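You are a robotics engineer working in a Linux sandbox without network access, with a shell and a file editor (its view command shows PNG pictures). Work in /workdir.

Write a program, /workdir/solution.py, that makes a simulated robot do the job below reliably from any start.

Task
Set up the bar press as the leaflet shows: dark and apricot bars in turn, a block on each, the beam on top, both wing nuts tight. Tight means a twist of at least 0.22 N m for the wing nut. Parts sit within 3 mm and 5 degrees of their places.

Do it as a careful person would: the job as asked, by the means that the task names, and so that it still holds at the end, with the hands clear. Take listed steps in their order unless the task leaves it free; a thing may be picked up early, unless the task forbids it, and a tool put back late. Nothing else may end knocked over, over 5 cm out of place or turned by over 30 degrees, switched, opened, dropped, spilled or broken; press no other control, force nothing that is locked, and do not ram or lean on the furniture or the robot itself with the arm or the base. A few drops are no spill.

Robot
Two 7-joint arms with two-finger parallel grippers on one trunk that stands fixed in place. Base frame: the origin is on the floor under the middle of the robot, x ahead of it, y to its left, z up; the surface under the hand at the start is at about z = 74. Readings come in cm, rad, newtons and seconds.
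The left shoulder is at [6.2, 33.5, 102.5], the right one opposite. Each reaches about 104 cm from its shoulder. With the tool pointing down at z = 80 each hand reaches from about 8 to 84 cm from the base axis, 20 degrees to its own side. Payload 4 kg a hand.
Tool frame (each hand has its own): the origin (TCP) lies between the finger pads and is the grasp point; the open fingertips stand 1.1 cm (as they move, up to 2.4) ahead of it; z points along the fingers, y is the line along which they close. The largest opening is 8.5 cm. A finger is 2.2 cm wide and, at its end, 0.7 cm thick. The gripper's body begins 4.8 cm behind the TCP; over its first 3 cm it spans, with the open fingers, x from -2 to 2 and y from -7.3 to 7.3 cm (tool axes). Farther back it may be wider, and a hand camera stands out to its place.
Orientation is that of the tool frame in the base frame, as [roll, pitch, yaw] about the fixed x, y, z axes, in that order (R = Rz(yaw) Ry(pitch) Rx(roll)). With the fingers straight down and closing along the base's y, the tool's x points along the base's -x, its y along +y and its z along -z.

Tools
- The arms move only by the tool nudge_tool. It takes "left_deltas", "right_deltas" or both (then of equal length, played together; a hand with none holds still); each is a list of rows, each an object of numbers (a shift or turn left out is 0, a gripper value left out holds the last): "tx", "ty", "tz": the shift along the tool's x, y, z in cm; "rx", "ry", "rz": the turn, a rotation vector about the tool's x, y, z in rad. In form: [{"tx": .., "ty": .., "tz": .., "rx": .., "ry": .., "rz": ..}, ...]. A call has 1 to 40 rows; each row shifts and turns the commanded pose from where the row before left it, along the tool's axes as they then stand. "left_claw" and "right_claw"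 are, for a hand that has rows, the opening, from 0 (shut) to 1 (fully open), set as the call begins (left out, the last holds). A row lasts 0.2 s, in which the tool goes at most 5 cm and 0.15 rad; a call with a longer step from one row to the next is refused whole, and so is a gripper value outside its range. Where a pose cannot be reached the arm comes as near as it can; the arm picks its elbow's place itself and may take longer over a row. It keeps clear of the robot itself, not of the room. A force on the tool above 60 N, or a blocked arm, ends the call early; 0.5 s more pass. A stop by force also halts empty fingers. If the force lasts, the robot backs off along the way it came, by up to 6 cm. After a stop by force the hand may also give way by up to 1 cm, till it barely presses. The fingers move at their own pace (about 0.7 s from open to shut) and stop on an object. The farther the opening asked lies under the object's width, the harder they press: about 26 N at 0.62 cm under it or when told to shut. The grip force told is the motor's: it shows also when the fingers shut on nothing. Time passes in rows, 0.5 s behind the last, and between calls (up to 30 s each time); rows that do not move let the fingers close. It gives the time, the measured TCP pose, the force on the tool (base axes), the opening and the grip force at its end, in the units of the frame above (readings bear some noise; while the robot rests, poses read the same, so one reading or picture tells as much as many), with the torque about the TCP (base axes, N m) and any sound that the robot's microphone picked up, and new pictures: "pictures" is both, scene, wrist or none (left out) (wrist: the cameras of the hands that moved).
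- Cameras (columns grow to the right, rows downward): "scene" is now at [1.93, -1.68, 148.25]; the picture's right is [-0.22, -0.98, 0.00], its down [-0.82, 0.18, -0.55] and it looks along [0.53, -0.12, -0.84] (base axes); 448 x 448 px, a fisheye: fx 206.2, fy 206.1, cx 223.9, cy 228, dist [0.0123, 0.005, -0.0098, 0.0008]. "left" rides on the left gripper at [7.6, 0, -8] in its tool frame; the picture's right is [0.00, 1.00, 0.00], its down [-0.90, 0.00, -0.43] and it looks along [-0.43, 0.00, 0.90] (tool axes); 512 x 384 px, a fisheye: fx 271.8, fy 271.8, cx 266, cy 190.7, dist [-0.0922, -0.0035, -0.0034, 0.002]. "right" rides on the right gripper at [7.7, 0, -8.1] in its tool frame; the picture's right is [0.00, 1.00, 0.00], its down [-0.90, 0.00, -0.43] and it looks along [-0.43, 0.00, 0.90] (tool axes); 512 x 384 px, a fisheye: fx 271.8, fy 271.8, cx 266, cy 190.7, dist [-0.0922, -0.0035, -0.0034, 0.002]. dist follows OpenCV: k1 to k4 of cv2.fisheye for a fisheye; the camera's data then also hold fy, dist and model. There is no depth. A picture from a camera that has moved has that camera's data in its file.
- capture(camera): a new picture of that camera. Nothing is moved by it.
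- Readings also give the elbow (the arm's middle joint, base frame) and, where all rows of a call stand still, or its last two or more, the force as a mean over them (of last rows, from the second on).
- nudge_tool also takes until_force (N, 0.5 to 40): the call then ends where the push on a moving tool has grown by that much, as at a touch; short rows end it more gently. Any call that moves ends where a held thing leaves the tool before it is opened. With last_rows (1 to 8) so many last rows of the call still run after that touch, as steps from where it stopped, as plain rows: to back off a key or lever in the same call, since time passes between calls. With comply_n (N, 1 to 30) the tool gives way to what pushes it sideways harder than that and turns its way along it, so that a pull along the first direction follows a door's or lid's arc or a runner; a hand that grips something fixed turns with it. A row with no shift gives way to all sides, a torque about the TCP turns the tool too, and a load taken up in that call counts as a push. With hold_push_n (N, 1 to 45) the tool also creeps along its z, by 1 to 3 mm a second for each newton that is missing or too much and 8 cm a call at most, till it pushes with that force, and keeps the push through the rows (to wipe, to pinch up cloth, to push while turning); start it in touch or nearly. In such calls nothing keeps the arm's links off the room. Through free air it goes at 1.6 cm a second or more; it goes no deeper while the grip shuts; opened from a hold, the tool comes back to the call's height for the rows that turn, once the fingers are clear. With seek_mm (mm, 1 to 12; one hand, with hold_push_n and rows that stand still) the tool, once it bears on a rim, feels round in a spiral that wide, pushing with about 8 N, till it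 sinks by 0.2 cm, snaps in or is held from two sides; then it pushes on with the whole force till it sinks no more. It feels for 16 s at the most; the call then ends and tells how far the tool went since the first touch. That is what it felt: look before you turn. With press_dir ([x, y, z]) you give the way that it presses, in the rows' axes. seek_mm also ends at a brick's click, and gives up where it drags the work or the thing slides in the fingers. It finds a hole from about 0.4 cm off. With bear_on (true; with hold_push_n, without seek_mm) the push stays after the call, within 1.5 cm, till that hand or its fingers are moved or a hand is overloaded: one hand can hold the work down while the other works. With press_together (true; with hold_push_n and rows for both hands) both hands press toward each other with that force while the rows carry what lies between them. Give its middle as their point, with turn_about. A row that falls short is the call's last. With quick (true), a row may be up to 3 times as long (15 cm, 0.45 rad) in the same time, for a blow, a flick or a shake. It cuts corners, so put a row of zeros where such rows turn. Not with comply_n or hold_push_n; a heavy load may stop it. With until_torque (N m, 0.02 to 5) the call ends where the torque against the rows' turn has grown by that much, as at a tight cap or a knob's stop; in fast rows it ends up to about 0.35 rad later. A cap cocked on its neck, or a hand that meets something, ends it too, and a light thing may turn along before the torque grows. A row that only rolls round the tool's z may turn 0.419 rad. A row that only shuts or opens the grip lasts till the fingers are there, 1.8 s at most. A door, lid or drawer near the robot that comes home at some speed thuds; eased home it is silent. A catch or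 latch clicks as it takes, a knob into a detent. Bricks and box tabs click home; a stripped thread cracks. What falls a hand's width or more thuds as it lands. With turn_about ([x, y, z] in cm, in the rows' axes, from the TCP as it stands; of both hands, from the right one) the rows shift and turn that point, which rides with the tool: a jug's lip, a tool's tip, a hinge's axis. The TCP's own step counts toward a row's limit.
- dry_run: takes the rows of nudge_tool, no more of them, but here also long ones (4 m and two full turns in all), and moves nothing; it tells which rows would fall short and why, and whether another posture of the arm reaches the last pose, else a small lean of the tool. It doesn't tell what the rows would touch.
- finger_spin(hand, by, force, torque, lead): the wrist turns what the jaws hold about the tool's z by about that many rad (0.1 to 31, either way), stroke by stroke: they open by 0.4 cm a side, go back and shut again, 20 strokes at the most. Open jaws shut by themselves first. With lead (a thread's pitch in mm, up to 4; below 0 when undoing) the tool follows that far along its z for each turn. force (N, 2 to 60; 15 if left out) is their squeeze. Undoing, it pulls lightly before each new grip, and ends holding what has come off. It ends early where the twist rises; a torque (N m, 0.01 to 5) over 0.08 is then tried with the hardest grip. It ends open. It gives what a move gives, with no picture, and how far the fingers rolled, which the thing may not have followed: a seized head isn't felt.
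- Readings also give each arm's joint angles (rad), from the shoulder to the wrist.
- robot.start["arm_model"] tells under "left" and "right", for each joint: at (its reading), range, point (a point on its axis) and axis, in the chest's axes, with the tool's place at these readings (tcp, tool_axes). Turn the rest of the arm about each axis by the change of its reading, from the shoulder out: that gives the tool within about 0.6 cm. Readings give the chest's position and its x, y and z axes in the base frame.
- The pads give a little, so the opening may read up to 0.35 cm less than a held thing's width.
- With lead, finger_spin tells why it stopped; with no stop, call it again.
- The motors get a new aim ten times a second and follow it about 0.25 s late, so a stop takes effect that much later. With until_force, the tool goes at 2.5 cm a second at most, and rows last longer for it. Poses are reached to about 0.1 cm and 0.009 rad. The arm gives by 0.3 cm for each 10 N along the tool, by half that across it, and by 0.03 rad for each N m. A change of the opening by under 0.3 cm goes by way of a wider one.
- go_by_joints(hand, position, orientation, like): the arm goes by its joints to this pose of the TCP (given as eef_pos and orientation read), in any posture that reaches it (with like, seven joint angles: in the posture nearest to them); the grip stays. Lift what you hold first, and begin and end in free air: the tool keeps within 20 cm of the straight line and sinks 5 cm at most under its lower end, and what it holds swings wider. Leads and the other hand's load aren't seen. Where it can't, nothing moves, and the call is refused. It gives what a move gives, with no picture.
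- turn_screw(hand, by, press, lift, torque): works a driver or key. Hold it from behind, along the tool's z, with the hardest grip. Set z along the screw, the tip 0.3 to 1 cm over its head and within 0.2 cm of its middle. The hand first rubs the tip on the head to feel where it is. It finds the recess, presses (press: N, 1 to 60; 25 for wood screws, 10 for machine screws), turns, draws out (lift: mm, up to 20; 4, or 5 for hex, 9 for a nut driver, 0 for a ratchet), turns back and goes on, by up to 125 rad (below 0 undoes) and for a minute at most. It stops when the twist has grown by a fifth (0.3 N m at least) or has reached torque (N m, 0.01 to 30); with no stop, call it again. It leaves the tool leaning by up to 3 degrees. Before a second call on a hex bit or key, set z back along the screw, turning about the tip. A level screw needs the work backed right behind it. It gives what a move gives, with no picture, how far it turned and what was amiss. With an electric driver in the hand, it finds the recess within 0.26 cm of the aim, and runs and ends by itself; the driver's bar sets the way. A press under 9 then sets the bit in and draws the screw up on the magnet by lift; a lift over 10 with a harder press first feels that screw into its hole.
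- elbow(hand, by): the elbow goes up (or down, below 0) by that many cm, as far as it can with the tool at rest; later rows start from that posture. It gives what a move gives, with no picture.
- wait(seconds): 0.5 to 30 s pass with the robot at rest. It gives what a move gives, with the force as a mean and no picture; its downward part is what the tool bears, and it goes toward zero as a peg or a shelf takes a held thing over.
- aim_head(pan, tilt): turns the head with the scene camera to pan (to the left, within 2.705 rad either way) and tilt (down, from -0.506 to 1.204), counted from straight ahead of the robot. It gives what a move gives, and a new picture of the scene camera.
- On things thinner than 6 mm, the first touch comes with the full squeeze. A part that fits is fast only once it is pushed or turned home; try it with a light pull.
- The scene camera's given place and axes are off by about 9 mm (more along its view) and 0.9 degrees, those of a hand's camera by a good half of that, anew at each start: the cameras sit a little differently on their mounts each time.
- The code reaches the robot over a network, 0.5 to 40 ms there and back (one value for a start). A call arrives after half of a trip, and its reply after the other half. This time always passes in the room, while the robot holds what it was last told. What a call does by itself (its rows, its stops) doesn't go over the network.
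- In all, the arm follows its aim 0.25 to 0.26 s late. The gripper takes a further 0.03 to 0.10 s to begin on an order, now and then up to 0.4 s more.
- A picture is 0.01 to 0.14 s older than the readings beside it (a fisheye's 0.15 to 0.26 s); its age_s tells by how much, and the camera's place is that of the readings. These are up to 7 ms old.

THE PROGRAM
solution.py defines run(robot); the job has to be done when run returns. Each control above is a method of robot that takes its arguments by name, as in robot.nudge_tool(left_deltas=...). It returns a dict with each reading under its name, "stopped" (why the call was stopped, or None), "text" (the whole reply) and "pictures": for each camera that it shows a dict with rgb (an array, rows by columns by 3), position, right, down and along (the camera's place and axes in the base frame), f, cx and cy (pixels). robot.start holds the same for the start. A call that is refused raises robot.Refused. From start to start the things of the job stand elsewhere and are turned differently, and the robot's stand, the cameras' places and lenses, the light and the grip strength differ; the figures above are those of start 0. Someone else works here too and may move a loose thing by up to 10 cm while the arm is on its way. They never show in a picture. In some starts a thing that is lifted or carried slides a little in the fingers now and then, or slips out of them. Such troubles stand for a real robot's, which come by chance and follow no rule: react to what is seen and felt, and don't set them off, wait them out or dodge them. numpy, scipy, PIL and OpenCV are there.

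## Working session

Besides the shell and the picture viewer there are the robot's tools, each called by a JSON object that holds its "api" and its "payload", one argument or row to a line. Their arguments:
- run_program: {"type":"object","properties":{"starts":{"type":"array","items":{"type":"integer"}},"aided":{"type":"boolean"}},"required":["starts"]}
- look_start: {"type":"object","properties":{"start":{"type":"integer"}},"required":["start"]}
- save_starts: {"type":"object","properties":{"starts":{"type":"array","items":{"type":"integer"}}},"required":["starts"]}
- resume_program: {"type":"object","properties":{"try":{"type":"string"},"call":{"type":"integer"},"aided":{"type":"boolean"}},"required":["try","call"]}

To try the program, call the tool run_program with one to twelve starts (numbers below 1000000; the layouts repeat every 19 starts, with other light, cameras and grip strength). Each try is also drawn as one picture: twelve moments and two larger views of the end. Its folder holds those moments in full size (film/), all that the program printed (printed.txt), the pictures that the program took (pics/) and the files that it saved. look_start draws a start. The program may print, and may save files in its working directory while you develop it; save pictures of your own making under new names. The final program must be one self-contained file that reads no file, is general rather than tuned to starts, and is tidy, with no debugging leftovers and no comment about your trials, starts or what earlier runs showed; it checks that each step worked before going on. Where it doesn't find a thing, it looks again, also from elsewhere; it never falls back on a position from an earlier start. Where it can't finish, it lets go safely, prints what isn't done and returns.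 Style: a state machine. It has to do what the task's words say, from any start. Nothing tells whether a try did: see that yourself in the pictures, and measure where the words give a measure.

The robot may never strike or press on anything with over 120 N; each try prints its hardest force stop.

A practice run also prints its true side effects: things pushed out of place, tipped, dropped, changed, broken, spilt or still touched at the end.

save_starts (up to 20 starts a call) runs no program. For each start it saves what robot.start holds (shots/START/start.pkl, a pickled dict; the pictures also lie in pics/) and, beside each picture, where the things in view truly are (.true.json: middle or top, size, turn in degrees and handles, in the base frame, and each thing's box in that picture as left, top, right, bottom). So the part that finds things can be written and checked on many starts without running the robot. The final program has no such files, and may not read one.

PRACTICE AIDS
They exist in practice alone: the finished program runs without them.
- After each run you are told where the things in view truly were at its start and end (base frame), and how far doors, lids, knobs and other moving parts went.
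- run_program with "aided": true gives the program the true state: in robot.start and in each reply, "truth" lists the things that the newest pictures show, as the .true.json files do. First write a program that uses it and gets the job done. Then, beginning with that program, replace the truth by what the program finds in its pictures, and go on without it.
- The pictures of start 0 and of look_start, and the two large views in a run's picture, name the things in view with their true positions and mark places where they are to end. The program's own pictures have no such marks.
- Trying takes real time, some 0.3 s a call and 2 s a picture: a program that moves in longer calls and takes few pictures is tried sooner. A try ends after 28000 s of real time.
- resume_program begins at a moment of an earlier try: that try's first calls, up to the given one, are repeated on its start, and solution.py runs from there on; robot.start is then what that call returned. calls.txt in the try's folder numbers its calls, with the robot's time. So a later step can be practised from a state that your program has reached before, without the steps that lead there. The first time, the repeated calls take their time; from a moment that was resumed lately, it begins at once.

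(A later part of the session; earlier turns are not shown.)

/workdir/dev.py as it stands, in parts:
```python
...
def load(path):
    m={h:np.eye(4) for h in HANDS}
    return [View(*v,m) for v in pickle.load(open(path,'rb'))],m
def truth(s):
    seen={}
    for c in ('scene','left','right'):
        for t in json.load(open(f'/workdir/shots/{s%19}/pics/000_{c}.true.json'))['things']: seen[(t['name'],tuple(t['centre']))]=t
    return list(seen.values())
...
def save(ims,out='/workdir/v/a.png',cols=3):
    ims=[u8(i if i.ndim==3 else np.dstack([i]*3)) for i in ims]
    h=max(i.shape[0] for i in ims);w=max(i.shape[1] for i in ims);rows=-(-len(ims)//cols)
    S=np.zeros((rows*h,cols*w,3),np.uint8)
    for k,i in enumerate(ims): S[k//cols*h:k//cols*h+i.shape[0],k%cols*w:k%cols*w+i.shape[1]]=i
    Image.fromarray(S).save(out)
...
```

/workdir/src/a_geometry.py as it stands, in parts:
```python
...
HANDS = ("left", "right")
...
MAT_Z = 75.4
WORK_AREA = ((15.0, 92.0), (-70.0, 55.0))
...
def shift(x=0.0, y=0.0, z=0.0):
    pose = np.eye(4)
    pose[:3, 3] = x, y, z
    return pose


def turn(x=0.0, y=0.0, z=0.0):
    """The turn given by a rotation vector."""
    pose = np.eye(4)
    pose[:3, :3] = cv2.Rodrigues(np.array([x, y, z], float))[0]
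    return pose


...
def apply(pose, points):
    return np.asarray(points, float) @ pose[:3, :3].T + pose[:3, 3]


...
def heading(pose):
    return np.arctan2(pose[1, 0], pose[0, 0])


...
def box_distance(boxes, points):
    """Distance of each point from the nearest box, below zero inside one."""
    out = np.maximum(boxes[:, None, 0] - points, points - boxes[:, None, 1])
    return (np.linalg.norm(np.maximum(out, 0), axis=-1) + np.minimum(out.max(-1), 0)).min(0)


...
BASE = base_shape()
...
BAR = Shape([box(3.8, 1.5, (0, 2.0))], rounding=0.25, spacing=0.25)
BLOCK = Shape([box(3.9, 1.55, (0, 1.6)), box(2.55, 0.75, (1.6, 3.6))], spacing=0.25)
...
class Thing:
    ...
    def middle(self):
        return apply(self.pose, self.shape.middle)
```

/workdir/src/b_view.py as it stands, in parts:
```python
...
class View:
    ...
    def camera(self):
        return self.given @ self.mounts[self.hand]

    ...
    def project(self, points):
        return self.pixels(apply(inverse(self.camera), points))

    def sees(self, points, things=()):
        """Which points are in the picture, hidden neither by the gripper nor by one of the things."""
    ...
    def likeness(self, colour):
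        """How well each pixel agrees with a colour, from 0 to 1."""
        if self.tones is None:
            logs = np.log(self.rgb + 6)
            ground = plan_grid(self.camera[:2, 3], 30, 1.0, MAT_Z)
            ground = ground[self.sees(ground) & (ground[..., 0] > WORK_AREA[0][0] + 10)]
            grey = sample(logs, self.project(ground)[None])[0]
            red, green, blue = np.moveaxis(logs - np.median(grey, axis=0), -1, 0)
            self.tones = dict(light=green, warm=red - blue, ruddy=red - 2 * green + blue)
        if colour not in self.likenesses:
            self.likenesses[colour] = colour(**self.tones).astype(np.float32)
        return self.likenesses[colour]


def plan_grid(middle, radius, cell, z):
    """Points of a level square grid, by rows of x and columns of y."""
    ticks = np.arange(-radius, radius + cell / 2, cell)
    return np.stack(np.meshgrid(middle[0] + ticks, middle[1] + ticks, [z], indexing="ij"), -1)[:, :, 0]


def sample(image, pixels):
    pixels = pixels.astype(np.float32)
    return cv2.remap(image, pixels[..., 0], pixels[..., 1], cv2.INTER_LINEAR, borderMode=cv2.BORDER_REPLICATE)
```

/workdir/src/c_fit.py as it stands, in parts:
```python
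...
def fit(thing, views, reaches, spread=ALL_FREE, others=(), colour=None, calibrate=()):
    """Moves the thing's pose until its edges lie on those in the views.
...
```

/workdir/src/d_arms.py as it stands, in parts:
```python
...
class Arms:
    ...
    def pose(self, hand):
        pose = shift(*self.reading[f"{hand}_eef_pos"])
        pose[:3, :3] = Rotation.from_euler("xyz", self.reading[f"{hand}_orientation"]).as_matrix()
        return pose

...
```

{"api": "run_program", "payload": {
  "starts": [1,2,4,6,7,11,12,13,15,16,17,18],
  "aided": true
}}

```text
start 1: the program crashed; ended at 30 s after 18 calls; force stops 0; side effects: none; picture: runs/009_start1/film.png
truly, at the start (base frame, cm): press base middle [68.2, -7.4, 80.7], turned 114.0 degrees; side wall middle [67.5, 17.0, 78.1], turned -90.0 degrees; side wall middle [72.3, 17.0, 78.1], turned -90.0 degrees; cross plate middle [47.1, 14.5, 77.6], turned -90.0 degrees; cross plate middle [50.5, 14.5, 77.6], turned -90.0 degrees; cross plate middle [53.9, 14.5, 77.6], turned -90.0 degrees; cross plate middle [57.3, 14.5, 77.6], turned -90.0 degrees; cross plate middle [60.7, 14.5, 77.6], turned -90.0 degrees; dark bar middle [42.4, -29.4, 76.4], turned -167.0 degrees; press block middle [43.1, -2.6, 77.2], turned 26.0 degrees; apricot bar middle [79.3, -42.8, 75.0], turned 16.0 degrees; press block middle [46.2, -47.2, 77.2], turned -174.0 degrees; dark bar middle [54.1, -25.3, 76.4], turned 78.0 degrees; press block middle [60.5, -53.5, 75.8], turned 72.0 degrees; apricot bar middle [68.2, -32.4, 76.8], turned 58.0 degrees; press block middle [41.0, -41.8, 77.2], turned 173.0 degrees
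truly, at the end (base frame, cm): press base middle [68.2, -7.4, 80.7], turned 114.0 degrees; side wall middle [67.5, 17.0, 78.1], turned -90.0 degrees; side wall middle [72.3, 17.0, 78.1], turned -90.0 degrees; cross plate middle [47.1, 14.5, 77.6], turned -90.0 degrees; cross plate middle [50.5, 14.5, 77.6], turned -90.0 degrees; cross plate middle [53.9, 14.5, 77.6], turned -90.0 degrees; cross plate middle [57.3, 14.5, 77.6], turned -90.0 degrees; cross plate middle [60.7, 14.5, 77.6], turned -90.0 degrees; dark bar middle [42.4, -29.4, 76.4], turned -167.0 degrees; press block middle [43.1, -2.6, 77.2], turned 26.0 degrees; apricot bar middle [79.3, -42.8, 75.0], turned 16.0 degrees; press block middle [46.2, -47.2, 77.2], turned -174.0 degrees; dark bar middle [54.1, -25.3, 76.4], turned 78.0 degrees; press block middle [60.5, -53.5, 75.8], turned 72.0 degrees; apricot bar middle [68.2, -32.4, 76.8], turned 58.0 degrees; press block middle [41.0, -41.8, 77.2], turned 173.0 degrees
Traceback (most recent call last):
  File "solution.py", line 563, in run
    print(A.move({h:[g]}),file=log); note('cal',{h:g}); snap(h)
                                     ~~~~^^^^^^^^^^^^^
  File "solution.py", line 542, in note
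    print(tag,h,A.reading['clock'],np.round(gap(A.pose(h),g),3),A.joints(h).round(2),np.round(A.kinematics[h].posture(g),2),file=log)
                                                                                     ~~~~~~~~^^^^^^^^^^^^^^^^^^^^^^^^^^^^^^
TypeError: unsupported operand type(s) for *: 'NoneType' and 'float'

start 2: the program ran to its end; ended at 68 s after 36 calls; force stops 0; side effects: none; picture: runs/009_start2/film.png
truly, at the start (base frame, cm): press base middle [56.8, 11.0, 80.7], turned -90.0 degrees; side wall middle [61.4, 36.0, 78.1], turned -90.0 degrees; side wall middle [66.2, 36.0, 78.1], turned -90.0 degrees; cross plate middle [41.0, 33.5, 77.6], turned -90.0 degrees; cross plate middle [44.4, 33.5, 77.6], turned -90.0 degrees; cross plate middle [47.8, 33.5, 77.6], turned -90.0 degrees; cross plate middle [51.2, 33.5, 77.6], turned -90.0 degrees; cross plate middle [54.6, 33.5, 77.6], turned -90.0 degrees; dark bar middle [75.1, -16.5, 75.0], turned -82.0 degrees; press block middle [50.8, -7.5, 77.2], turned -90.0 degrees; apricot bar middle [63.3, -19.3, 76.8], turned -90.0 degrees; press block middle [40.7, -4.3, 77.2], turned 70.0 degrees; dark bar middle [73.0, 8.2, 75.0], turned 10.0 degrees; press block middle [35.4, -16.5, 77.2], turned 171.0 degrees; apricot bar middle [51.5, -33.2, 75.9], turned -161.0 degrees; press block middle [40.3, -27.4, 77.2], turned -54.0 degrees
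truly, at the end (base frame, cm): press base middle [56.8, 11.0, 80.7], turned -90.0 degrees; side wall middle [61.4, 36.0, 78.1], turned -90.0 degrees; side wall middle [66.2, 36.0, 78.1], turned -90.0 degrees; cross plate middle [41.0, 33.5, 77.6], turned -90.0 degrees; cross plate middle [44.4, 33.5, 77.6], turned -90.0 degrees; cross plate middle [47.8, 33.5, 77.6], turned -90.0 degrees; cross plate middle [51.2, 33.5, 77.6], turned -90.0 degrees; cross plate middle [54.6, 33.5, 77.6], turned -90.0 degrees; dark bar middle [75.1, -16.5, 75.0], turned -82.0 degrees; press block middle [50.8, -7.5, 77.2], turned -90.0 degrees; apricot bar middle [63.3, -19.3, 76.8], turned -90.0 degrees; press block middle [40.7, -4.3, 77.2], turned 70.0 degrees; dark bar middle [73.0, 8.2, 75.0], turned 10.0 degrees; press block middle [35.4, -16.5, 77.2], turned 171.0 degrees; apricot bar middle [51.5, -33.2, 75.9], turned -161.0 degrees; press block middle [40.3, -27.4, 77.2], turned -54.0 degrees

start 4: the program ran to its end; ended at 67 s after 36 calls; force stops 0; side effects: none; picture: runs/009_start4/film.png
truly, at the start (base frame, cm): press base middle [60.0, 3.2, 80.7], turned 2.0 degrees; side wall middle [61.4, 21.0, 78.1], turned -90.0 degrees; side wall middle [66.2, 21.0, 78.1], turned -90.0 degrees; cross plate middle [41.0, 18.5, 77.6], turned -90.0 degrees; cross plate middle [44.4, 18.5, 77.6], turned -90.0 degrees; cross plate middle [47.8, 18.5, 77.6], turned -90.0 degrees; cross plate middle [51.2, 18.5, 77.6], turned -90.0 degrees; cross plate middle [54.6, 18.5, 77.6], turned -90.0 degrees; dark bar middle [63.3, -34.8, 76.8], turned 88.0 degrees; press block middle [50.5, -27.6, 77.2], turned -170.0 degrees; apricot bar middle [64.7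, -48.4, 75.0], turned -100.0 degrees; press block middle [42.0, -41.2, 77.2], turned 160.0 degrees; dark bar middle [69.9, -16.3, 76.4], turned 116.0 degrees; press block middle [50.8, -34.5, 77.2], turned -90.0 degrees; apricot bar middle [62.5, -26.6, 76.8], turned -49.0 degrees; press block middle [52.7, -49.0, 75.8], turned 104.0 degrees
truly, at the end (base frame, cm): press base middle [60.0, 3.2, 80.7], turned 2.0 degrees; side wall middle [61.4, 21.0, 78.1], turned -90.0 degrees; side wall middle [66.2, 21.0, 78.1], turned -90.0 degrees; cross plate middle [41.0, 18.5, 77.6], turned -90.0 degrees; cross plate middle [44.4, 18.5, 77.6], turned -90.0 degrees; cross plate middle [47.8, 18.5, 77.6], turned -90.0 degrees; cross plate middle [51.2, 18.5, 77.6], turned -90.0 degrees; cross plate middle [54.6, 18.5, 77.6], turned -90.0 degrees; dark bar middle [63.3, -34.8, 76.8], turned 88.0 degrees; press block middle [50.5, -27.6, 77.2], turned -170.0 degrees; apricot bar middle [64.7, -48.4, 75.0], turned -100.0 degrees; press block middle [42.0, -41.2, 77.2], turned 160.0 degrees; dark bar middle [69.9, -16.3, 76.4], turned 116.0 degrees; press block middle [50.8, -34.5, 77.2], turned -90.0 degrees; apricot bar middle [62.5, -26.6, 76.8], turned -49.0 degrees; press block middle [52.7, -49.0, 75.8], turned 104.0 degrees

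start 6: the program ran to its end; ended at 67 s after 36 calls; force stops 0; side effects: none; picture: runs/009_start6/film.png
truly, at the start (base frame, cm): press base middle [46.1, 2.6, 80.7], turned -91.0 degrees; side wall middle [51.1, 27.5, 78.1], turned -91.0 degrees; side wall middle [55.9, 27.5, 78.1], turned -91.0 degrees; cross plate middle [30.6, 25.3, 77.6], turned -91.0 degrees; cross plate middle [34.0, 25.3, 77.6], turned -91.0 degrees; cross plate middle [37.4, 25.2, 77.6], turned -91.0 degrees; cross plate middle [40.8, 25.2, 77.6], turned -91.0 degrees; cross plate middle [44.2, 25.1, 77.6], turned -91.0 degrees; dark bar middle [30.3, -31.3, 76.4], turned 105.0 degrees; press block middle [49.0, -45.0, 75.8], turned 54.0 degrees; apricot bar middle [58.2, -6.0, 76.4], turned 79.0 degrees; press block middle [31.5, -42.6, 75.8], turned -89.0 degrees; dark bar middle [54.2, -26.0, 76.8], turned 143.0 degrees; press block middle [41.2, -25.7, 77.2], turned 43.0 degrees; apricot bar middle [64.1, -31.9, 75.0], turned 64.0 degrees; press block middle [38.1, -16.4, 77.2], turned 127.0 degrees
truly, at the end (base frame, cm): press base middle [46.1, 2.6, 80.7], turned -91.0 degrees; side wall middle [51.1, 27.5, 78.1], turned -91.0 degrees; side wall middle [55.9, 27.5, 78.1], turned -91.0 degrees; cross plate middle [30.6, 25.3, 77.6], turned -91.0 degrees; cross plate middle [34.0, 25.3, 77.6], turned -91.0 degrees; cross plate middle [37.4, 25.2, 77.6], turned -91.0 degrees; cross plate middle [40.8, 25.2, 77.6], turned -91.0 degrees; cross plate middle [44.2, 25.1, 77.6], turned -91.0 degrees; dark bar middle [30.3, -31.3, 76.4], turned 105.0 degrees; press block middle [49.0, -45.0, 75.8], turned 54.0 degrees; apricot bar middle [58.2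, -6.0, 76.4], turned 79.0 degrees; press block middle [31.5, -42.6, 75.8], turned -89.0 degrees; dark bar middle [54.2, -26.0, 76.8], turned 143.0 degrees; press block middle [41.2, -25.7, 77.2], turned 43.0 degrees; apricot bar middle [64.1, -31.9, 75.0], turned 64.0 degrees; press block middle [38.1, -16.4, 77.2], turned 127.0 degrees

start 7: the program ran to its end; ended at 66 s after 36 calls; force stops 0; side effects: none; picture: runs/009_start7/film.png
truly, at the start (base frame, cm): press base middle [59.4, 5.8, 80.7], turned 178.0 degrees; side wall middle [60.4, 37.0, 78.1], turned -89.0 degrees; side wall middle [65.2, 37.1, 78.1], turned -89.0 degrees; cross plate middle [40.1, 34.1, 77.6], turned -89.0 degrees; cross plate middle [43.5, 34.1, 77.6], turned -89.0 degrees; cross plate middle [46.9, 34.2, 77.6], turned -89.0 degrees; cross plate middle [50.3, 34.3, 77.6], turned -89.0 degrees; cross plate middle [53.7, 34.4, 77.6], turned -89.0 degrees; dark bar middle [37.1, -16.1, 76.4], turned -2.0 degrees; press block middle [49.6, 18.2, 77.2], turned -46.0 degrees; apricot bar middle [74.7, -17.8, 75.0], turned -172.0 degrees; press block middle [47.8, -25.2, 77.2], turned 128.0 degrees; dark bar middle [68.9, -32.6, 75.0], turned 95.0 degrees; press block middle [48.7, -11.7, 77.2], turned 141.0 degrees; apricot bar middle [45.1, -33.4, 75.0], turned -92.0 degrees; press block middle [38.3, -25.4, 77.2], turned -144.0 degrees
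truly, at the end (base frame, cm): press base middle [59.4, 5.8, 80.7], turned 178.0 degrees; side wall middle [60.4, 37.0, 78.1], turned -89.0 degrees; side wall middle [65.2, 37.1, 78.1], turned -89.0 degrees; cross plate middle [40.1, 34.1, 77.6], turned -89.0 degrees; cross plate middle [43.5, 34.1, 77.6], turned -89.0 degrees; cross plate middle [46.9, 34.2, 77.6], turned -89.0 degrees; cross plate middle [50.3, 34.3, 77.6], turned -89.0 degrees; cross plate middle [53.7, 34.4, 77.6], turned -89.0 degrees; dark bar middle [37.1, -16.1, 76.4], turned -2.0 degrees; press block middle [49.6, 18.2, 77.2], turned -46.0 degrees; apricot bar middle [74.7, -17.8, 75.0], turned -172.0 degrees; press block middle [47.8, -25.2, 77.2], turned 128.0 degrees; dark bar middle [68.9, -32.6, 75.0], turned 95.0 degrees; press block middle [48.7, -11.7, 77.2], turned 141.0 degrees; apricot bar middle [45.1, -33.4, 75.0], turned -92.0 degrees; press block middle [38.3, -25.4, 77.2], turned -144.0 degrees

start 11: the program ran to its end; ended at 66 s after 36 calls; force stops 0; side effects: none; picture: runs/009_start11/film.png
truly, at the start (base frame, cm): press base middle [63.1, 0.2, 80.7], turned 89.0 degrees; side wall middle [66.5, 26.6, 78.1], turned -89.0 degrees; side wall middle [71.3, 26.6, 78.1], turned -89.0 degrees; cross plate middle [46.1, 23.9, 77.6], turned -89.0 degrees; cross plate middle [49.5, 23.9, 77.6], turned -89.0 degrees; cross plate middle [52.9, 23.9, 77.6], turned -89.0 degrees; cross plate middle [56.3, 24.0, 77.6], turned -89.0 degrees; cross plate middle [59.7, 24.0, 77.6], turned -89.0 degrees; dark bar middle [45.7, -21.9, 76.4], turned -68.0 degrees; press block middle [63.5, -43.6, 76.6], turned 39.0 degrees; apricot bar middle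 [55.9, -45.2, 75.0], turned 2.0 degrees; press block middle [42.2, -11.7, 77.2], turned -32.0 degrees; dark bar middle [75.0, -6.8, 76.4], turned -156.0 degrees; press block middle [49.2, -44.2, 75.8], turned -96.0 degrees; apricot bar middle [80.3, -23.8, 75.0], turned 68.0 degrees; press block middle [42.4, -30.8, 77.2], turned 92.0 degrees
truly, at the end (base frame, cm): press base middle [63.1, 0.2, 80.7], turned 89.0 degrees; side wall middle [66.5, 26.6, 78.1], turned -89.0 degrees; side wall middle [71.3, 26.6, 78.1], turned -89.0 degrees; cross plate middle [46.1, 23.9, 77.6], turned -89.0 degrees; cross plate middle [49.5, 23.9, 77.6], turned -89.0 degrees; cross plate middle [52.9, 23.9, 77.6], turned -89.0 degrees; cross plate middle [56.3, 24.0, 77.6], turned -89.0 degrees; cross plate middle [59.7, 24.0, 77.6], turned -89.0 degrees; dark bar middle [45.7, -21.9, 76.4], turned -68.0 degrees; press block middle [63.5, -43.6, 76.6], turned 39.0 degrees; apricot bar middle [55.9, -45.2, 75.0], turned 2.0 degrees; press block middle [42.2, -11.7, 77.2], turned -32.0 degrees; dark bar middle [75.0, -6.8, 76.4], turned -156.0 degrees; press block middle [49.2, -44.2, 75.8], turned -96.0 degrees; apricot bar middle [80.3, -23.8, 75.0], turned 68.0 degrees; press block middle [42.4, -30.8, 77.2], turned 92.0 degrees

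start 12: the program ran to its end; ended at 67 s after 36 calls; force stops 0; side effects: none; picture: runs/009_start12/film.png
truly, at the start (base frame, cm): press base middle [51.3, 6.4, 80.6], turned 6.0 degrees; side wall middle [51.4, 26.0, 78.1], turned -90.0 degrees; side wall middle [56.2, 26.0, 78.1], turned -90.0 degrees; cross plate middle [31.0, 23.5, 77.6], turned -90.0 degrees; cross plate middle [34.4, 23.5, 77.6], turned -90.0 degrees; cross plate middle [37.8, 23.5, 77.6], turned -90.0 degrees; cross plate middle [41.2, 23.5, 77.6], turned -90.0 degrees; cross plate middle [44.6, 23.5, 77.6], turned -90.0 degrees; dark bar middle [49.7, -42.9, 75.0], turned 88.0 degrees; press block middle [41.4, -44.9, 75.8], turned 91.0 degrees; apricot bar middle [52.2, -21.4, 76.8], turned 141.0 degrees; press block middle [63.8, -29.1, 75.8], turned 172.0 degrees; dark bar middle [59.3, -10.6, 76.4], turned -92.0 degrees; press block middle [41.4, -17.5, 77.2], turned -116.0 degrees; apricot bar middle [50.4, -7.7, 76.4], turned 4.0 degrees; press block middle [29.0, -29.8, 77.2], turned -159.0 degrees
truly, at the end (base frame, cm): press base middle [51.3, 6.4, 80.6], turned 6.0 degrees; side wall middle [51.4, 26.0, 78.1], turned -90.0 degrees; side wall middle [56.2, 26.0, 78.1], turned -90.0 degrees; cross plate middle [31.0, 23.5, 77.6], turned -90.0 degrees; cross plate middle [34.4, 23.5, 77.6], turned -90.0 degrees; cross plate middle [37.8, 23.5, 77.6], turned -90.0 degrees; cross plate middle [41.2, 23.5, 77.6], turned -90.0 degrees; cross plate middle [44.6, 23.5, 77.6], turned -90.0 degrees; dark bar middle [49.7, -42.9, 75.0], turned 88.0 degrees; press block middle [41.4, -44.9, 75.8], turned 91.0 degrees; apricot bar middle [52.2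, -21.4, 76.8], turned 141.0 degrees; press block middle [63.8, -29.1, 75.8], turned 172.0 degrees; dark bar middle [59.3, -10.6, 76.4], turned -92.0 degrees; press block middle [41.4, -17.5, 77.2], turned -116.0 degrees; apricot bar middle [50.4, -7.7, 76.4], turned 4.0 degrees; press block middle [29.0, -29.8, 77.2], turned -159.0 degrees

start 13: the program ran to its end; ended at 67 s after 36 calls; force stops 0; side effects: none; picture: runs/009_start13/film.png
truly, at the start (base frame, cm): press base middle [56.8, 1.0, 80.7], turned -90.0 degrees; side wall middle [61.4, 26.0, 78.1], turned -90.0 degrees; side wall middle [66.2, 26.0, 78.1], turned -90.0 degrees; cross plate middle [41.0, 23.5, 77.6], turned -90.0 degrees; cross plate middle [44.4, 23.5, 77.6], turned -90.0 degrees; cross plate middle [47.8, 23.5, 77.6], turned -90.0 degrees; cross plate middle [51.2, 23.5, 77.6], turned -90.0 degrees; cross plate middle [54.6, 23.5, 77.6], turned -90.0 degrees; dark bar middle [74.8, -28.6, 75.0], turned 68.0 degrees; press block middle [51.8, -23.4, 77.2], turned -141.0 degrees; apricot bar middle [62.7, -26.1, 76.8], turned -113.0 degrees; press block middle [40.6, -17.4, 77.2], turned 163.0 degrees; dark bar middle [50.9, -33.5, 76.4], turned -113.0 degrees; press block middle [40.2, -32.7, 77.2], turned 77.0 degrees; apricot bar middle [67.3, -43.2, 75.9], turned -160.0 degrees; press block middle [54.1, -43.7, 75.8], turned -99.0 degrees
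truly, at the end (base frame, cm): press base middle [56.8, 1.0, 80.7], turned -90.0 degrees; side wall middle [61.4, 26.0, 78.1], turned -90.0 degrees; side wall middle [66.2, 26.0, 78.1], turned -90.0 degrees; cross plate middle [41.0, 23.5, 77.6], turned -90.0 degrees; cross plate middle [44.4, 23.5, 77.6], turned -90.0 degrees; cross plate middle [47.8, 23.5, 77.6], turned -90.0 degrees; cross plate middle [51.2, 23.5, 77.6], turned -90.0 degrees; cross plate middle [54.6, 23.5, 77.6], turned -90.0 degrees; dark bar middle [74.8, -28.6, 75.0], turned 68.0 degrees; press block middle [51.8, -23.4, 77.2], turned -141.0 degrees; apricot bar middle [62.7, -26.1, 76.8], turned -113.0 degrees; press block middle [40.6, -17.4, 77.2], turned 163.0 degrees; dark bar middle [50.9, -33.5, 76.4], turned -113.0 degrees; press block middle [40.2, -32.7, 77.2], turned 77.0 degrees; apricot bar middle [67.3, -43.2, 75.9], turned -160.0 degrees; press block middle [54.1, -43.7, 75.8], turned -99.0 degrees

start 15: the program ran to its end; ended at 66 s after 36 calls; force stops 0; side effects: none; picture: runs/009_start15/film.png
truly, at the start (base frame, cm): press base middle [46.8, -4.0, 80.7], turned -90.0 degrees; side wall middle [51.4, 21.0, 78.1], turned -90.0 degrees; side wall middle [56.2, 21.0, 78.1], turned -90.0 degrees; cross plate middle [31.0, 18.5, 77.6], turned -90.0 degrees; cross plate middle [34.4, 18.5, 77.6], turned -90.0 degrees; cross plate middle [37.8, 18.5, 77.6], turned -90.0 degrees; cross plate middle [41.2, 18.5, 77.6], turned -90.0 degrees; cross plate middle [44.6, 18.5, 77.6], turned -90.0 degrees; dark bar middle [56.9, -1.7, 76.4], turned 176.0 degrees; press block middle [42.9, -23.6, 77.2], turned 15.0 degrees; apricot bar middle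 [58.1, -15.1, 76.4], turned 27.0 degrees; press block middle [27.9, -41.2, 77.2], turned -144.0 degrees; dark bar middle [42.8, -44.1, 76.4], turned 140.0 degrees; press block middle [40.8, -34.5, 77.2], turned -90.0 degrees; apricot bar middle [63.7, -33.7, 75.7], turned 75.0 degrees; press block middle [26.0, -13.3, 77.2], turned 11.0 degrees
truly, at the end (base frame, cm): press base middle [46.8, -4.0, 80.7], turned -90.0 degrees; side wall middle [51.4, 21.0, 78.1], turned -90.0 degrees; side wall middle [56.2, 21.0, 78.1], turned -90.0 degrees; cross plate middle [31.0, 18.5, 77.6], turned -90.0 degrees; cross plate middle [34.4, 18.5, 77.6], turned -90.0 degrees; cross plate middle [37.8, 18.5, 77.6], turned -90.0 degrees; cross plate middle [41.2, 18.5, 77.6], turned -90.0 degrees; cross plate middle [44.6, 18.5, 77.6], turned -90.0 degrees; dark bar middle [56.9, -1.7, 76.4], turned 176.0 degrees; press block middle [42.9, -23.6, 77.2], turned 15.0 degrees; apricot bar middle [58.1, -15.1, 76.4], turned 27.0 degrees; press block middle [27.9, -41.2, 77.2], turned -144.0 degrees; dark bar middle [42.8, -44.1, 76.4], turned 140.0 degrees; press block middle [40.8, -34.5, 77.2], turned -90.0 degrees; apricot bar middle [63.7, -33.7, 75.7], turned 75.0 degrees; press block middle [26.0, -13.3, 77.2], turned 11.0 degrees

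start 16: the program ran to its end; ended at 67 s after 36 calls; force stops 0; side effects: none; picture: runs/009_start16/film.png
truly, at the start (base frame, cm): press base middle [46.8, 6.0, 80.7], turned -90.0 degrees; side wall middle [51.4, 31.0, 78.1], turned -90.0 degrees; side wall middle [56.2, 31.0, 78.1], turned -90.0 degrees; cross plate middle [31.0, 28.5, 77.6], turned -90.0 degrees; cross plate middle [34.4, 28.5, 77.6], turned -90.0 degrees; cross plate middle [37.8, 28.5, 77.6], turned -90.0 degrees; cross plate middle [41.2, 28.5, 77.6], turned -90.0 degrees; cross plate middle [44.6, 28.5, 77.6], turned -90.0 degrees; dark bar middle [59.9, 12.2, 76.4], turned 131.0 degrees; press block middle [40.8, -12.5, 77.2], turned -90.0 degrees; apricot bar middle [58.3, 2.3, 76.4], turned 177.0 degrees; press block middle [40.8, -18.5, 77.2], turned -90.0 degrees; dark bar middle [64.3, -24.3, 75.0], turned 33.0 degrees; press block middle [40.8, -24.5, 77.2], turned -90.0 degrees; apricot bar middle [34.0, -39.7, 75.0], turned 85.0 degrees; press block middle [26.5, -13.3, 77.2], turned -15.0 degrees
truly, at the end (base frame, cm): press base middle [46.8, 6.0, 80.7], turned -90.0 degrees; side wall middle [51.4, 31.0, 78.1], turned -90.0 degrees; side wall middle [56.2, 31.0, 78.1], turned -90.0 degrees; cross plate middle [31.0, 28.5, 77.6], turned -90.0 degrees; cross plate middle [34.4, 28.5, 77.6], turned -90.0 degrees; cross plate middle [37.8, 28.5, 77.6], turned -90.0 degrees; cross plate middle [41.2, 28.5, 77.6], turned -90.0 degrees; cross plate middle [44.6, 28.5, 77.6], turned -90.0 degrees; dark bar middle [59.9, 12.2, 76.4], turned 131.0 degrees; press block middle [40.8, -12.5, 77.2], turned -90.0 degrees; apricot bar middle [58.3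, 2.3, 76.4], turned 177.0 degrees; press block middle [40.8, -18.5, 77.2], turned -90.0 degrees; dark bar middle [64.3, -24.3, 75.0], turned 33.0 degrees; press block middle [40.8, -24.5, 77.2], turned -90.0 degrees; apricot bar middle [34.0, -39.7, 75.0], turned 85.0 degrees; press block middle [26.5, -13.3, 77.2], turned -15.0 degrees

start 17: the program ran to its end; ended at 66 s after 36 calls; force stops 0; side effects: none; picture: runs/009_start17/film.png
truly, at the start (base frame, cm): press base middle [46.8, 2.1, 80.7], turned -89.0 degrees; side wall middle [51.2, 27.1, 78.1], turned -89.0 degrees; side wall middle [56.0, 27.2, 78.1], turned -89.0 degrees; cross plate middle [30.8, 24.4, 77.6], turned -89.0 degrees; cross plate middle [34.2, 24.5, 77.6], turned -89.0 degrees; cross plate middle [37.6, 24.5, 77.6], turned -89.0 degrees; cross plate middle [41.0, 24.5, 77.6], turned -89.0 degrees; cross plate middle [44.4, 24.6, 77.6], turned -89.0 degrees; dark bar middle [38.4, -42.1, 75.8], turned -63.0 degrees; press block middle [47.5, -44.3, 75.8], turned 19.0 degrees; apricot bar middle [29.8, -17.1, 76.4], turned -158.0 degrees; press block middle [59.8, -8.0, 77.2], turned -98.0 degrees; dark bar middle [64.3, -27.6, 75.0], turned 149.0 degrees; press block middle [42.0, -16.4, 77.2], turned 156.0 degrees; apricot bar middle [51.6, -26.6, 76.8], turned -16.0 degrees; press block middle [37.7, -31.3, 77.2], turned -95.0 degrees
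truly, at the end (base frame, cm): press base middle [46.8, 2.1, 80.7], turned -89.0 degrees; side wall middle [51.2, 27.1, 78.1], turned -89.0 degrees; side wall middle [56.0, 27.2, 78.1], turned -89.0 degrees; cross plate middle [30.8, 24.4, 77.6], turned -89.0 degrees; cross plate middle [34.2, 24.5, 77.6], turned -89.0 degrees; cross plate middle [37.6, 24.5, 77.6], turned -89.0 degrees; cross plate middle [41.0, 24.5, 77.6], turned -89.0 degrees; cross plate middle [44.4, 24.6, 77.6], turned -89.0 degrees; dark bar middle [38.4, -42.1, 75.8], turned -63.0 degrees; press block middle [47.5, -44.3, 75.8], turned 19.0 degrees; apricot bar middle [29.8, -17.1, 76.4], turned -158.0 degrees; press block middle [59.8, -8.0, 77.2], turned -98.0 degrees; dark bar middle [64.3, -27.6, 75.0], turned 149.0 degrees; press block middle [42.0, -16.4, 77.2], turned 156.0 degrees; apricot bar middle [51.6, -26.6, 76.8], turned -16.0 degrees; press block middle [37.7, -31.3, 77.2], turned -95.0 degrees

start 18: the program ran to its end; ended at 66 s after 36 calls; force stops 0; side effects: none; picture: runs/009_start18/film.png
truly, at the start (base frame, cm): press base middle [56.8, -4.0, 80.7], turned -90.0 degrees; side wall middle [61.4, 21.0, 78.1], turned -90.0 degrees; side wall middle [66.2, 21.0, 78.1], turned -90.0 degrees; cross plate middle [41.0, 18.5, 77.6], turned -90.0 degrees; cross plate middle [44.4, 18.5, 77.6], turned -90.0 degrees; cross plate middle [47.8, 18.5, 77.6], turned -90.0 degrees; cross plate middle [51.2, 18.5, 77.6], turned -90.0 degrees; cross plate middle [54.6, 18.5, 77.6], turned -90.0 degrees; dark bar middle [51.2, -48.0, 75.8], turned -123.0 degrees; press block middle [44.1, -31.7, 77.2], turned -26.0 degrees; apricot bar middle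 [40.5, -41.9, 76.4], turned -119.0 degrees; press block middle [37.3, -6.3, 77.2], turned 166.0 degrees; dark bar middle [66.1, -29.1, 76.8], turned -18.0 degrees; press block middle [68.7, -48.4, 75.8], turned 98.0 degrees; apricot bar middle [70.2, -15.2, 76.4], turned -158.0 degrees; press block middle [74.5, -31.8, 75.8], turned -74.0 degrees
truly, at the end (base frame, cm): press base middle [56.8, -4.0, 80.7], turned -90.0 degrees; side wall middle [61.4, 21.0, 78.1], turned -90.0 degrees; side wall middle [66.2, 21.0, 78.1], turned -90.0 degrees; cross plate middle [41.0, 18.5, 77.6], turned -90.0 degrees; cross plate middle [44.4, 18.5, 77.6], turned -90.0 degrees; cross plate middle [47.8, 18.5, 77.6], turned -90.0 degrees; cross plate middle [51.2, 18.5, 77.6], turned -90.0 degrees; cross plate middle [54.6, 18.5, 77.6], turned -90.0 degrees; dark bar middle [51.2, -48.0, 75.8], turned -123.0 degrees; press block middle [44.1, -31.7, 77.2], turned -26.0 degrees; apricot bar middle [40.5, -41.9, 76.4], turned -119.0 degrees; press block middle [37.3, -6.3, 77.2], turned 166.0 degrees; dark bar middle [66.1, -29.1, 76.8], turned -18.0 degrees; press block middle [68.7, -48.4, 75.8], turned 98.0 degrees; apricot bar middle [70.2, -15.2, 76.4], turned -158.0 degrees; press block middle [74.5, -31.8, 75.8], turned -74.0 degrees
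```

```bash
cd /workdir && cat >> dev.py <<'E'
def data(s):
    V,m=load(sorted(glob.glob(f'/workdir/runs/00[89]_start{s}/views.pkl'))[-1])
    import os
    if os.path.exists(f'/workdir/v/mounts{s}.pkl'): m.update(pickle.load(open(f'/workdir/v/mounts{s}.pkl','rb'))[0])
    return V
LAY=[s for s in range(19) if s!=1]
E
cat > t1.py <<'E'
exec(open('/workdir/dev.py').read())
def warmth(light,warm,ruddy): return ((warm-.15)/.25).clip(0,1)
st={}
for s in LAY:
    V=data(s); m=V[0].mounts; T=truth(s)
    for h in HANDS: m[h]=np.eye(4)
    b=[t for t in T if t['name']=='press base'][0]
    th=Thing('base',BASE,shift(b['centre'][0]+.5,b['centre'][1]-.5,77.75)@turn(z=np.radians(b['yaw']+2)))
    vs=[v for v in V if np.linalg.norm(v.camera[:2,3]-th.middle[:2])<32]
    q0=fit(th,vs,(20,14,10,6),colour=warmth,calibrate=HANDS)
    q=fit(th,vs,(4,3,2,2),calibrate=HANDS)
    print(s,len(vs),round(q0,2),round(q,2),th.pose[:3,3]-[*b['centre'][:2],77.75],round(np.degrees(heading(th.pose))-b['yaw'],2),th.pose[:2,2].round(4)*1000,m['left'][:3,3],m['right'][:3,3])
    pickle.dump((m,th.pose),open(f'v/mounts{s}.pkl','wb'))
    things=[th]
    for t in T:
        sh={'dark bar':BAR,'apricot bar':BAR,'press block':BLOCK}.get(t['name'])
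        if sh and t['tilt']==0: things.append(Thing(t['name'],sh,shift(*t['centre'][:2],t['foot_top_z'][0])@turn(z=np.radians(t['yaw']+90))))
    for v in V:
        v.likeness(warmth); tn=np.dstack([cv2.blur(v.tones[k],(3,3)) for k in('light','warm','ruddy')])
        for t in things[1:]:
            if np.linalg.norm(t.middle[:2]-v.camera[:2,3])>30: continue
            P=apply(t.pose,np.random.uniform(t.shape.boxes[0,0]+.5,t.shape.boxes[0,1]-.5,(60,3)))
            P=P[v.sees(P,[o for o in things if o is not t])]
            if len(P): st.setdefault(t.name,[]).append(sample(tn,v.project(P)[None])[0])
            if t.name!='press block': continue
            a=np.random.uniform(0,7,60); P=apply(t.pose,np.c_[5.5*np.cos(a),3*np.sin(a),0*a]); P=P[v.sees(P,things)]
            if len(P): st.setdefault('ground',[]).append(sample(tn,v.project(P)[None])[0])
st={k:np.concatenate(a) for k,a in st.items()}; pickle.dump(st,open('v/col.pkl','wb'))
for k,a in st.items(): print(k,len(a),np.percentile(a,[1,5,25,50,75,95,99],axis=0).T.round(2).tolist())
ims=[]
for i,j in ((1,0),(2,0),(1,2)):
    im=np.zeros((480,480,3)); rng={0:(-2,1),1:(-.5,1.5),2:(-.6,.6)}
    for k,c in (('dark bar',(255,0,0)),('apricot bar',(255,0,255)),('press block',(0,255,0)),('ground',(0,90,255))):
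        H=np.histogram2d(st[k][:,j],st[k][:,i],120,[rng[j],rng[i]])[0][::-1]
        im+=cv2.resize((np.log1p(H)/np.log1p(H.max())),(480,480),interpolation=0)[...,None]*c
    ims.append(im)
save(ims)
E
python t1.py
```

```text
0 10 0.81 0.94 [-0.02 -0.19 -0.03] 0.23 [10.9  2.6] [ 0.02 -0.74 -1.57] [-0.41  0.6  -0.73]
2 12 0.82 0.95 [0.05 0.06 0.04] -0.0 [-2.2 -0.4] [-0.02  0.83  0.32] [ 0.25 -0.06  0.09]
3 10 0.83 0.93 [-0.1   0.02  0.06] -0.03 [-0.8 -0.6] [ 0.57  0.23 -0.41] [ 0.35 -0.35 -0.36]
4 10 0.81 0.94 [-0.01 -0.02  0.  ] 0.37 [ 2.  -3.8] [-0.16 -0.24 -1.64] [-0.48 -0.35  0.  ]
5 9 0.82 0.93 [ 0.12 -0.04 -0.01] 0.26 [1.9 0.6] [ 0.24 -0.09  0.04] [-0.06  0.1   0.13]
6 10 0.75 0.95 [-0.03 -0.08  0.1 ] 0.23 [-1.9  2.5] [-0.56  0.37  0.75] [-0.32 -0.16 -1.22]
7 11 0.82 0.95 [ 0.01 -0.01 -0.04] -0.04 [-0.7 -2.7] [0.17 0.5  0.11] [ 0.02 -0.21  0.36]
8 10 0.8 0.94 [ 0.03  0.01 -0.08] -0.01 [1.2 0.3] [ 0.29  0.2  -0.32] [0.02 0.04 0.55]
9 10 0.85 0.96 [-0.01 -0.03  0.06] -0.01 [-3.2 -0.9] [0.32 0.28 0.11] [0.09 0.49 0.02]
10 11 0.84 0.95 [ 0.09  0.08 -0.03] 0.25 [-1.7  0.4] [-0.64  0.14  0.59] [0.45 0.56 0.77]
11 10 0.85 0.96 [-0.08 -0.04  0.12] -0.18 [-3.6  2.8] [-0.06  0.13 -0.93] [ 0.35 -0.08  0.38]
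12 10 0.8 0.94 [-0.19 -0.03  0.1 ] -0.11 [10.4  1.1] [ 0.2   0.19 -1.21] [-0.27  0.66 -0.73]
13 10 0.85 0.94 [ 0.1  -0.01  0.09] -0.02 [-3.4  0. ] [-0.09  0.3  -1.14] [-0.32  0.07  0.34]
14 10 0.81 0.95 [ 0.01 -0.09 -0.03] -0.04 [-0.5  0.7] [0.55 0.25 0.13] [ 0.2   0.12 -0.41]
15 10 0.81 0.95 [ 0.06 -0.   -0.02] -0.01 [-0.8  1.7] [ 0.02  0.24 -0.94] [-0.57 -0.48  1.12]
16 11 0.81 0.94 [-0.1  -0.06  0.11] -0.04 [-0.6 -0.4] [ 0.68 -0.27 -0.12] [ 0.02  0.38 -0.29]
17 10 0.81 0.95 [ 0.07 -0.04 -0.01] -0.53 [-2.5  1.4] [-0.01  0.12 -0.62] [-0.21 -0.28  1.23]
18 10 0.85 0.94 [-0.    0.08  0.02] 0.04 [-2.3 -0.2] [0.02 0.25 0.02] [-0.12 -0.03 -1.41]
dark bar 7803 [[-1.45, -1.08, -0.8, -0.64, -0.39, 0.02, 0.18], [-0.12, -0.05, 0.1, 0.2, 0.29, 0.38, 0.44], [0.02, 0.06, 0.11, 0.15, 0.18, 0.23, 0.27]]
press block 16677 [[-0.91, -0.7, -0.48, -0.24, 0.03, 0.25, 0.36], [0.26, 0.33, 0.43, 0.49, 0.57, 0.65, 0.71], [-0.17, -0.14, -0.1, -0.07, -0.04, 0.02, 0.05]]
ground 14161 [[-0.67, -0.49, -0.24, -0.11, -0.03, 0.09, 0.17], [-0.23, -0.2, -0.14, -0.1, -0.06, 0.07, 0.21], [-0.04, -0.02, 0.0, 0.02, 0.05, 0.09, 0.11]]
apricot bar 7687 [[-0.52, -0.21, -0.0, 0.09, 0.18, 0.3, 0.37], [0.47, 0.54, 0.67, 0.78, 0.88, 0.99, 1.06], [-0.29, -0.24, -0.17, -0.12, -0.07, -0.0, 0.03]]
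```

View /workdir/v/a.png

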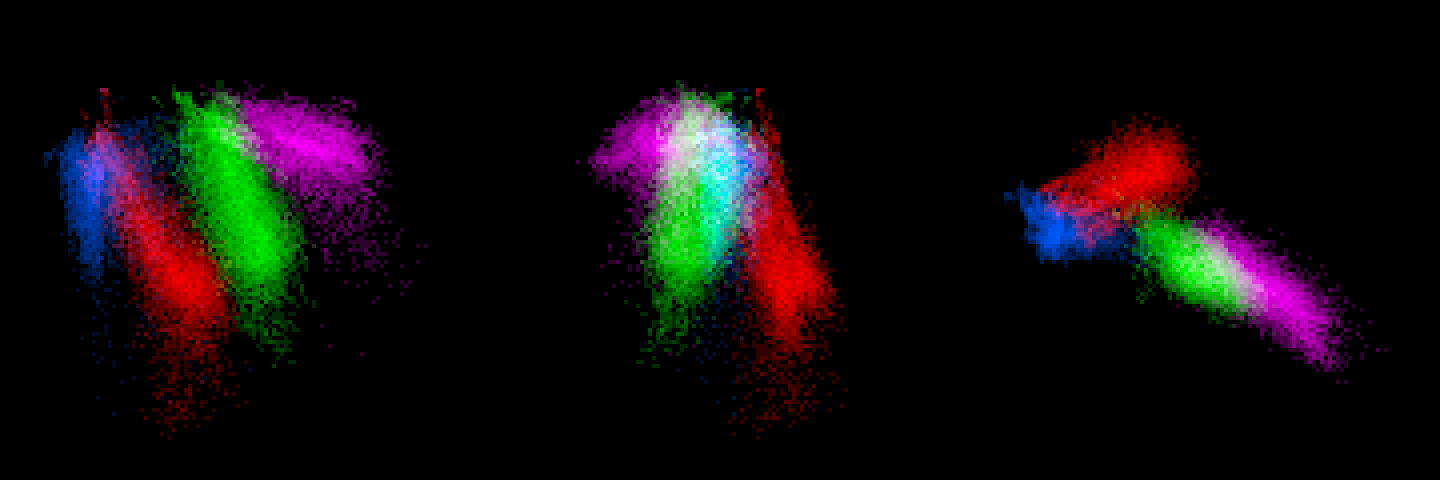

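```bash
cd /workdir && python - <<'E'
s=open('src/b_view.py').read()
old=s[s.index("def plan_grid"):s.index("def sample")]
s=s.replace(old,'''def level_grid(area, cell, z):
    """The middles of the cells of a level grid over ((x from, to), (y from, to)), in rows of x."""
    ticks = [np.arange(low + cell / 2, high, cell) for low, high in area]
    return np.stack(np.meshgrid(*ticks, [z], indexing="ij"), -1)[:, :, 0]


def around(point, radius):
    return np.round(point[:2])[:, None] + (-radius, radius)


''')
s=s.replace("plan_grid(self.camera[:2, 3], 30, 1.0, MAT_Z)","level_grid(around(self.camera[:3, 3], 30), 1.0, MAT_Z)")
s+='''
def ramp(values, low, high):
    return ((values - low) / (high - low)).clip(0, 1)


def golden(light, warm, ruddy):
    """Pale wood, and apricot too."""
    return ramp(warm + 0.3 * np.minimum(light, 0) - ruddy, 0.1, 0.45)


def apricot(light, warm, ruddy):
    return ramp(warm + 0.5 * light - ruddy, 0.5, 0.9)


def brown(light, warm, ruddy):
    return ramp(warm + 2 * ruddy - 0.3 * light, 0.15, 0.6) * ramp(ruddy - 0.1 * warm, -0.03, 0.04)


def white(light, warm, ruddy):
    return ramp(light - np.maximum(warm - 0.1, 0), 0.0, 0.55)


def bright(light, warm, ruddy):
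    return ramp(light - np.maximum(warm - 0.1, 0), -1.2, 0.8)


class Plan:
    """The views laid over one another on a level plane; what lies at that level shows sharply."""

    CELL = 0.25

    def __init__(self, views, area, z):
        self.points = level_grid(area, self.CELL, z)
        coarse = level_grid(area, 1.0, z)
        self.layers = []
        for view in views:
            rays = view.camera[:3, 3] - coarse
            weight = cv2.erode(view.sees(coarse) * rays[..., 2] ** 4 / (rays ** 2).sum(-1) ** 3, None)
            if weight.any():
                self.layers.append([view] + [cv2.resize(a.astype(np.float32), self.points.shape[1::-1])
                                             for a in (view.project(coarse), weight)])
        self.weight = sum((weight for _, _, weight in self.layers), np.full(self.points.shape[:2], 1e-9))

    def paint(self, colour):
        return sum(sample(view.likeness(colour), pixels) * weight for view, pixels, weight in self.layers) / self.weight

    def respond(self, picture, stencil, yaws):
        """The best answer of the picture to a stencil at each place, and the yaw that gives it.

        A stencil is a list of (weight, boxes): it adds up the weighted means over those areas.
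        """
        radius = np.ceil(max(np.linalg.norm(np.array(boxes), axis=-1).max() for _, boxes in stencil))
        cells = level_grid(around(np.zeros(2), radius + self.CELL / 2), self.CELL, 0)
        best, best_yaw = np.full(picture.shape, -np.inf), np.zeros(picture.shape)
        for yaw in yaws:
            turned = apply(turn(z=-yaw), cells.reshape(-1, 3))
            covers = [(weight, ramp(-box_distance(np.array(boxes), turned), -0.12, 0.12)) for weight, boxes in stencil]
            kernel = sum(weight * cover / cover.sum() for weight, cover in covers).reshape(cells.shape[:2])
            answer = cv2.filter2D(picture.astype(np.float32), -1, kernel.astype(np.float32))
            best_yaw[answer > best] = yaw
            best = np.maximum(best, answer)
        return best, best_yaw
'''
open('src/b_view.py','w').write(s)
E
cat > t2.py <<'E'
exec(open('/workdir/dev.py').read())
ims=[]
for s in (3,9,10,17):
    V=data(s);t0=time.time()
    P=Plan(V,WORK_AREA,77); ims+=[P.paint(c)[::-1,::-1]*255 for c in (golden,brown,bright)]
    print(time.time()-t0)
save(ims,cols=3)
E
python t2.py
```

```text
0.9428768157958984
0.8489139080047607
0.8506441116333008
0.8495190143585205
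```

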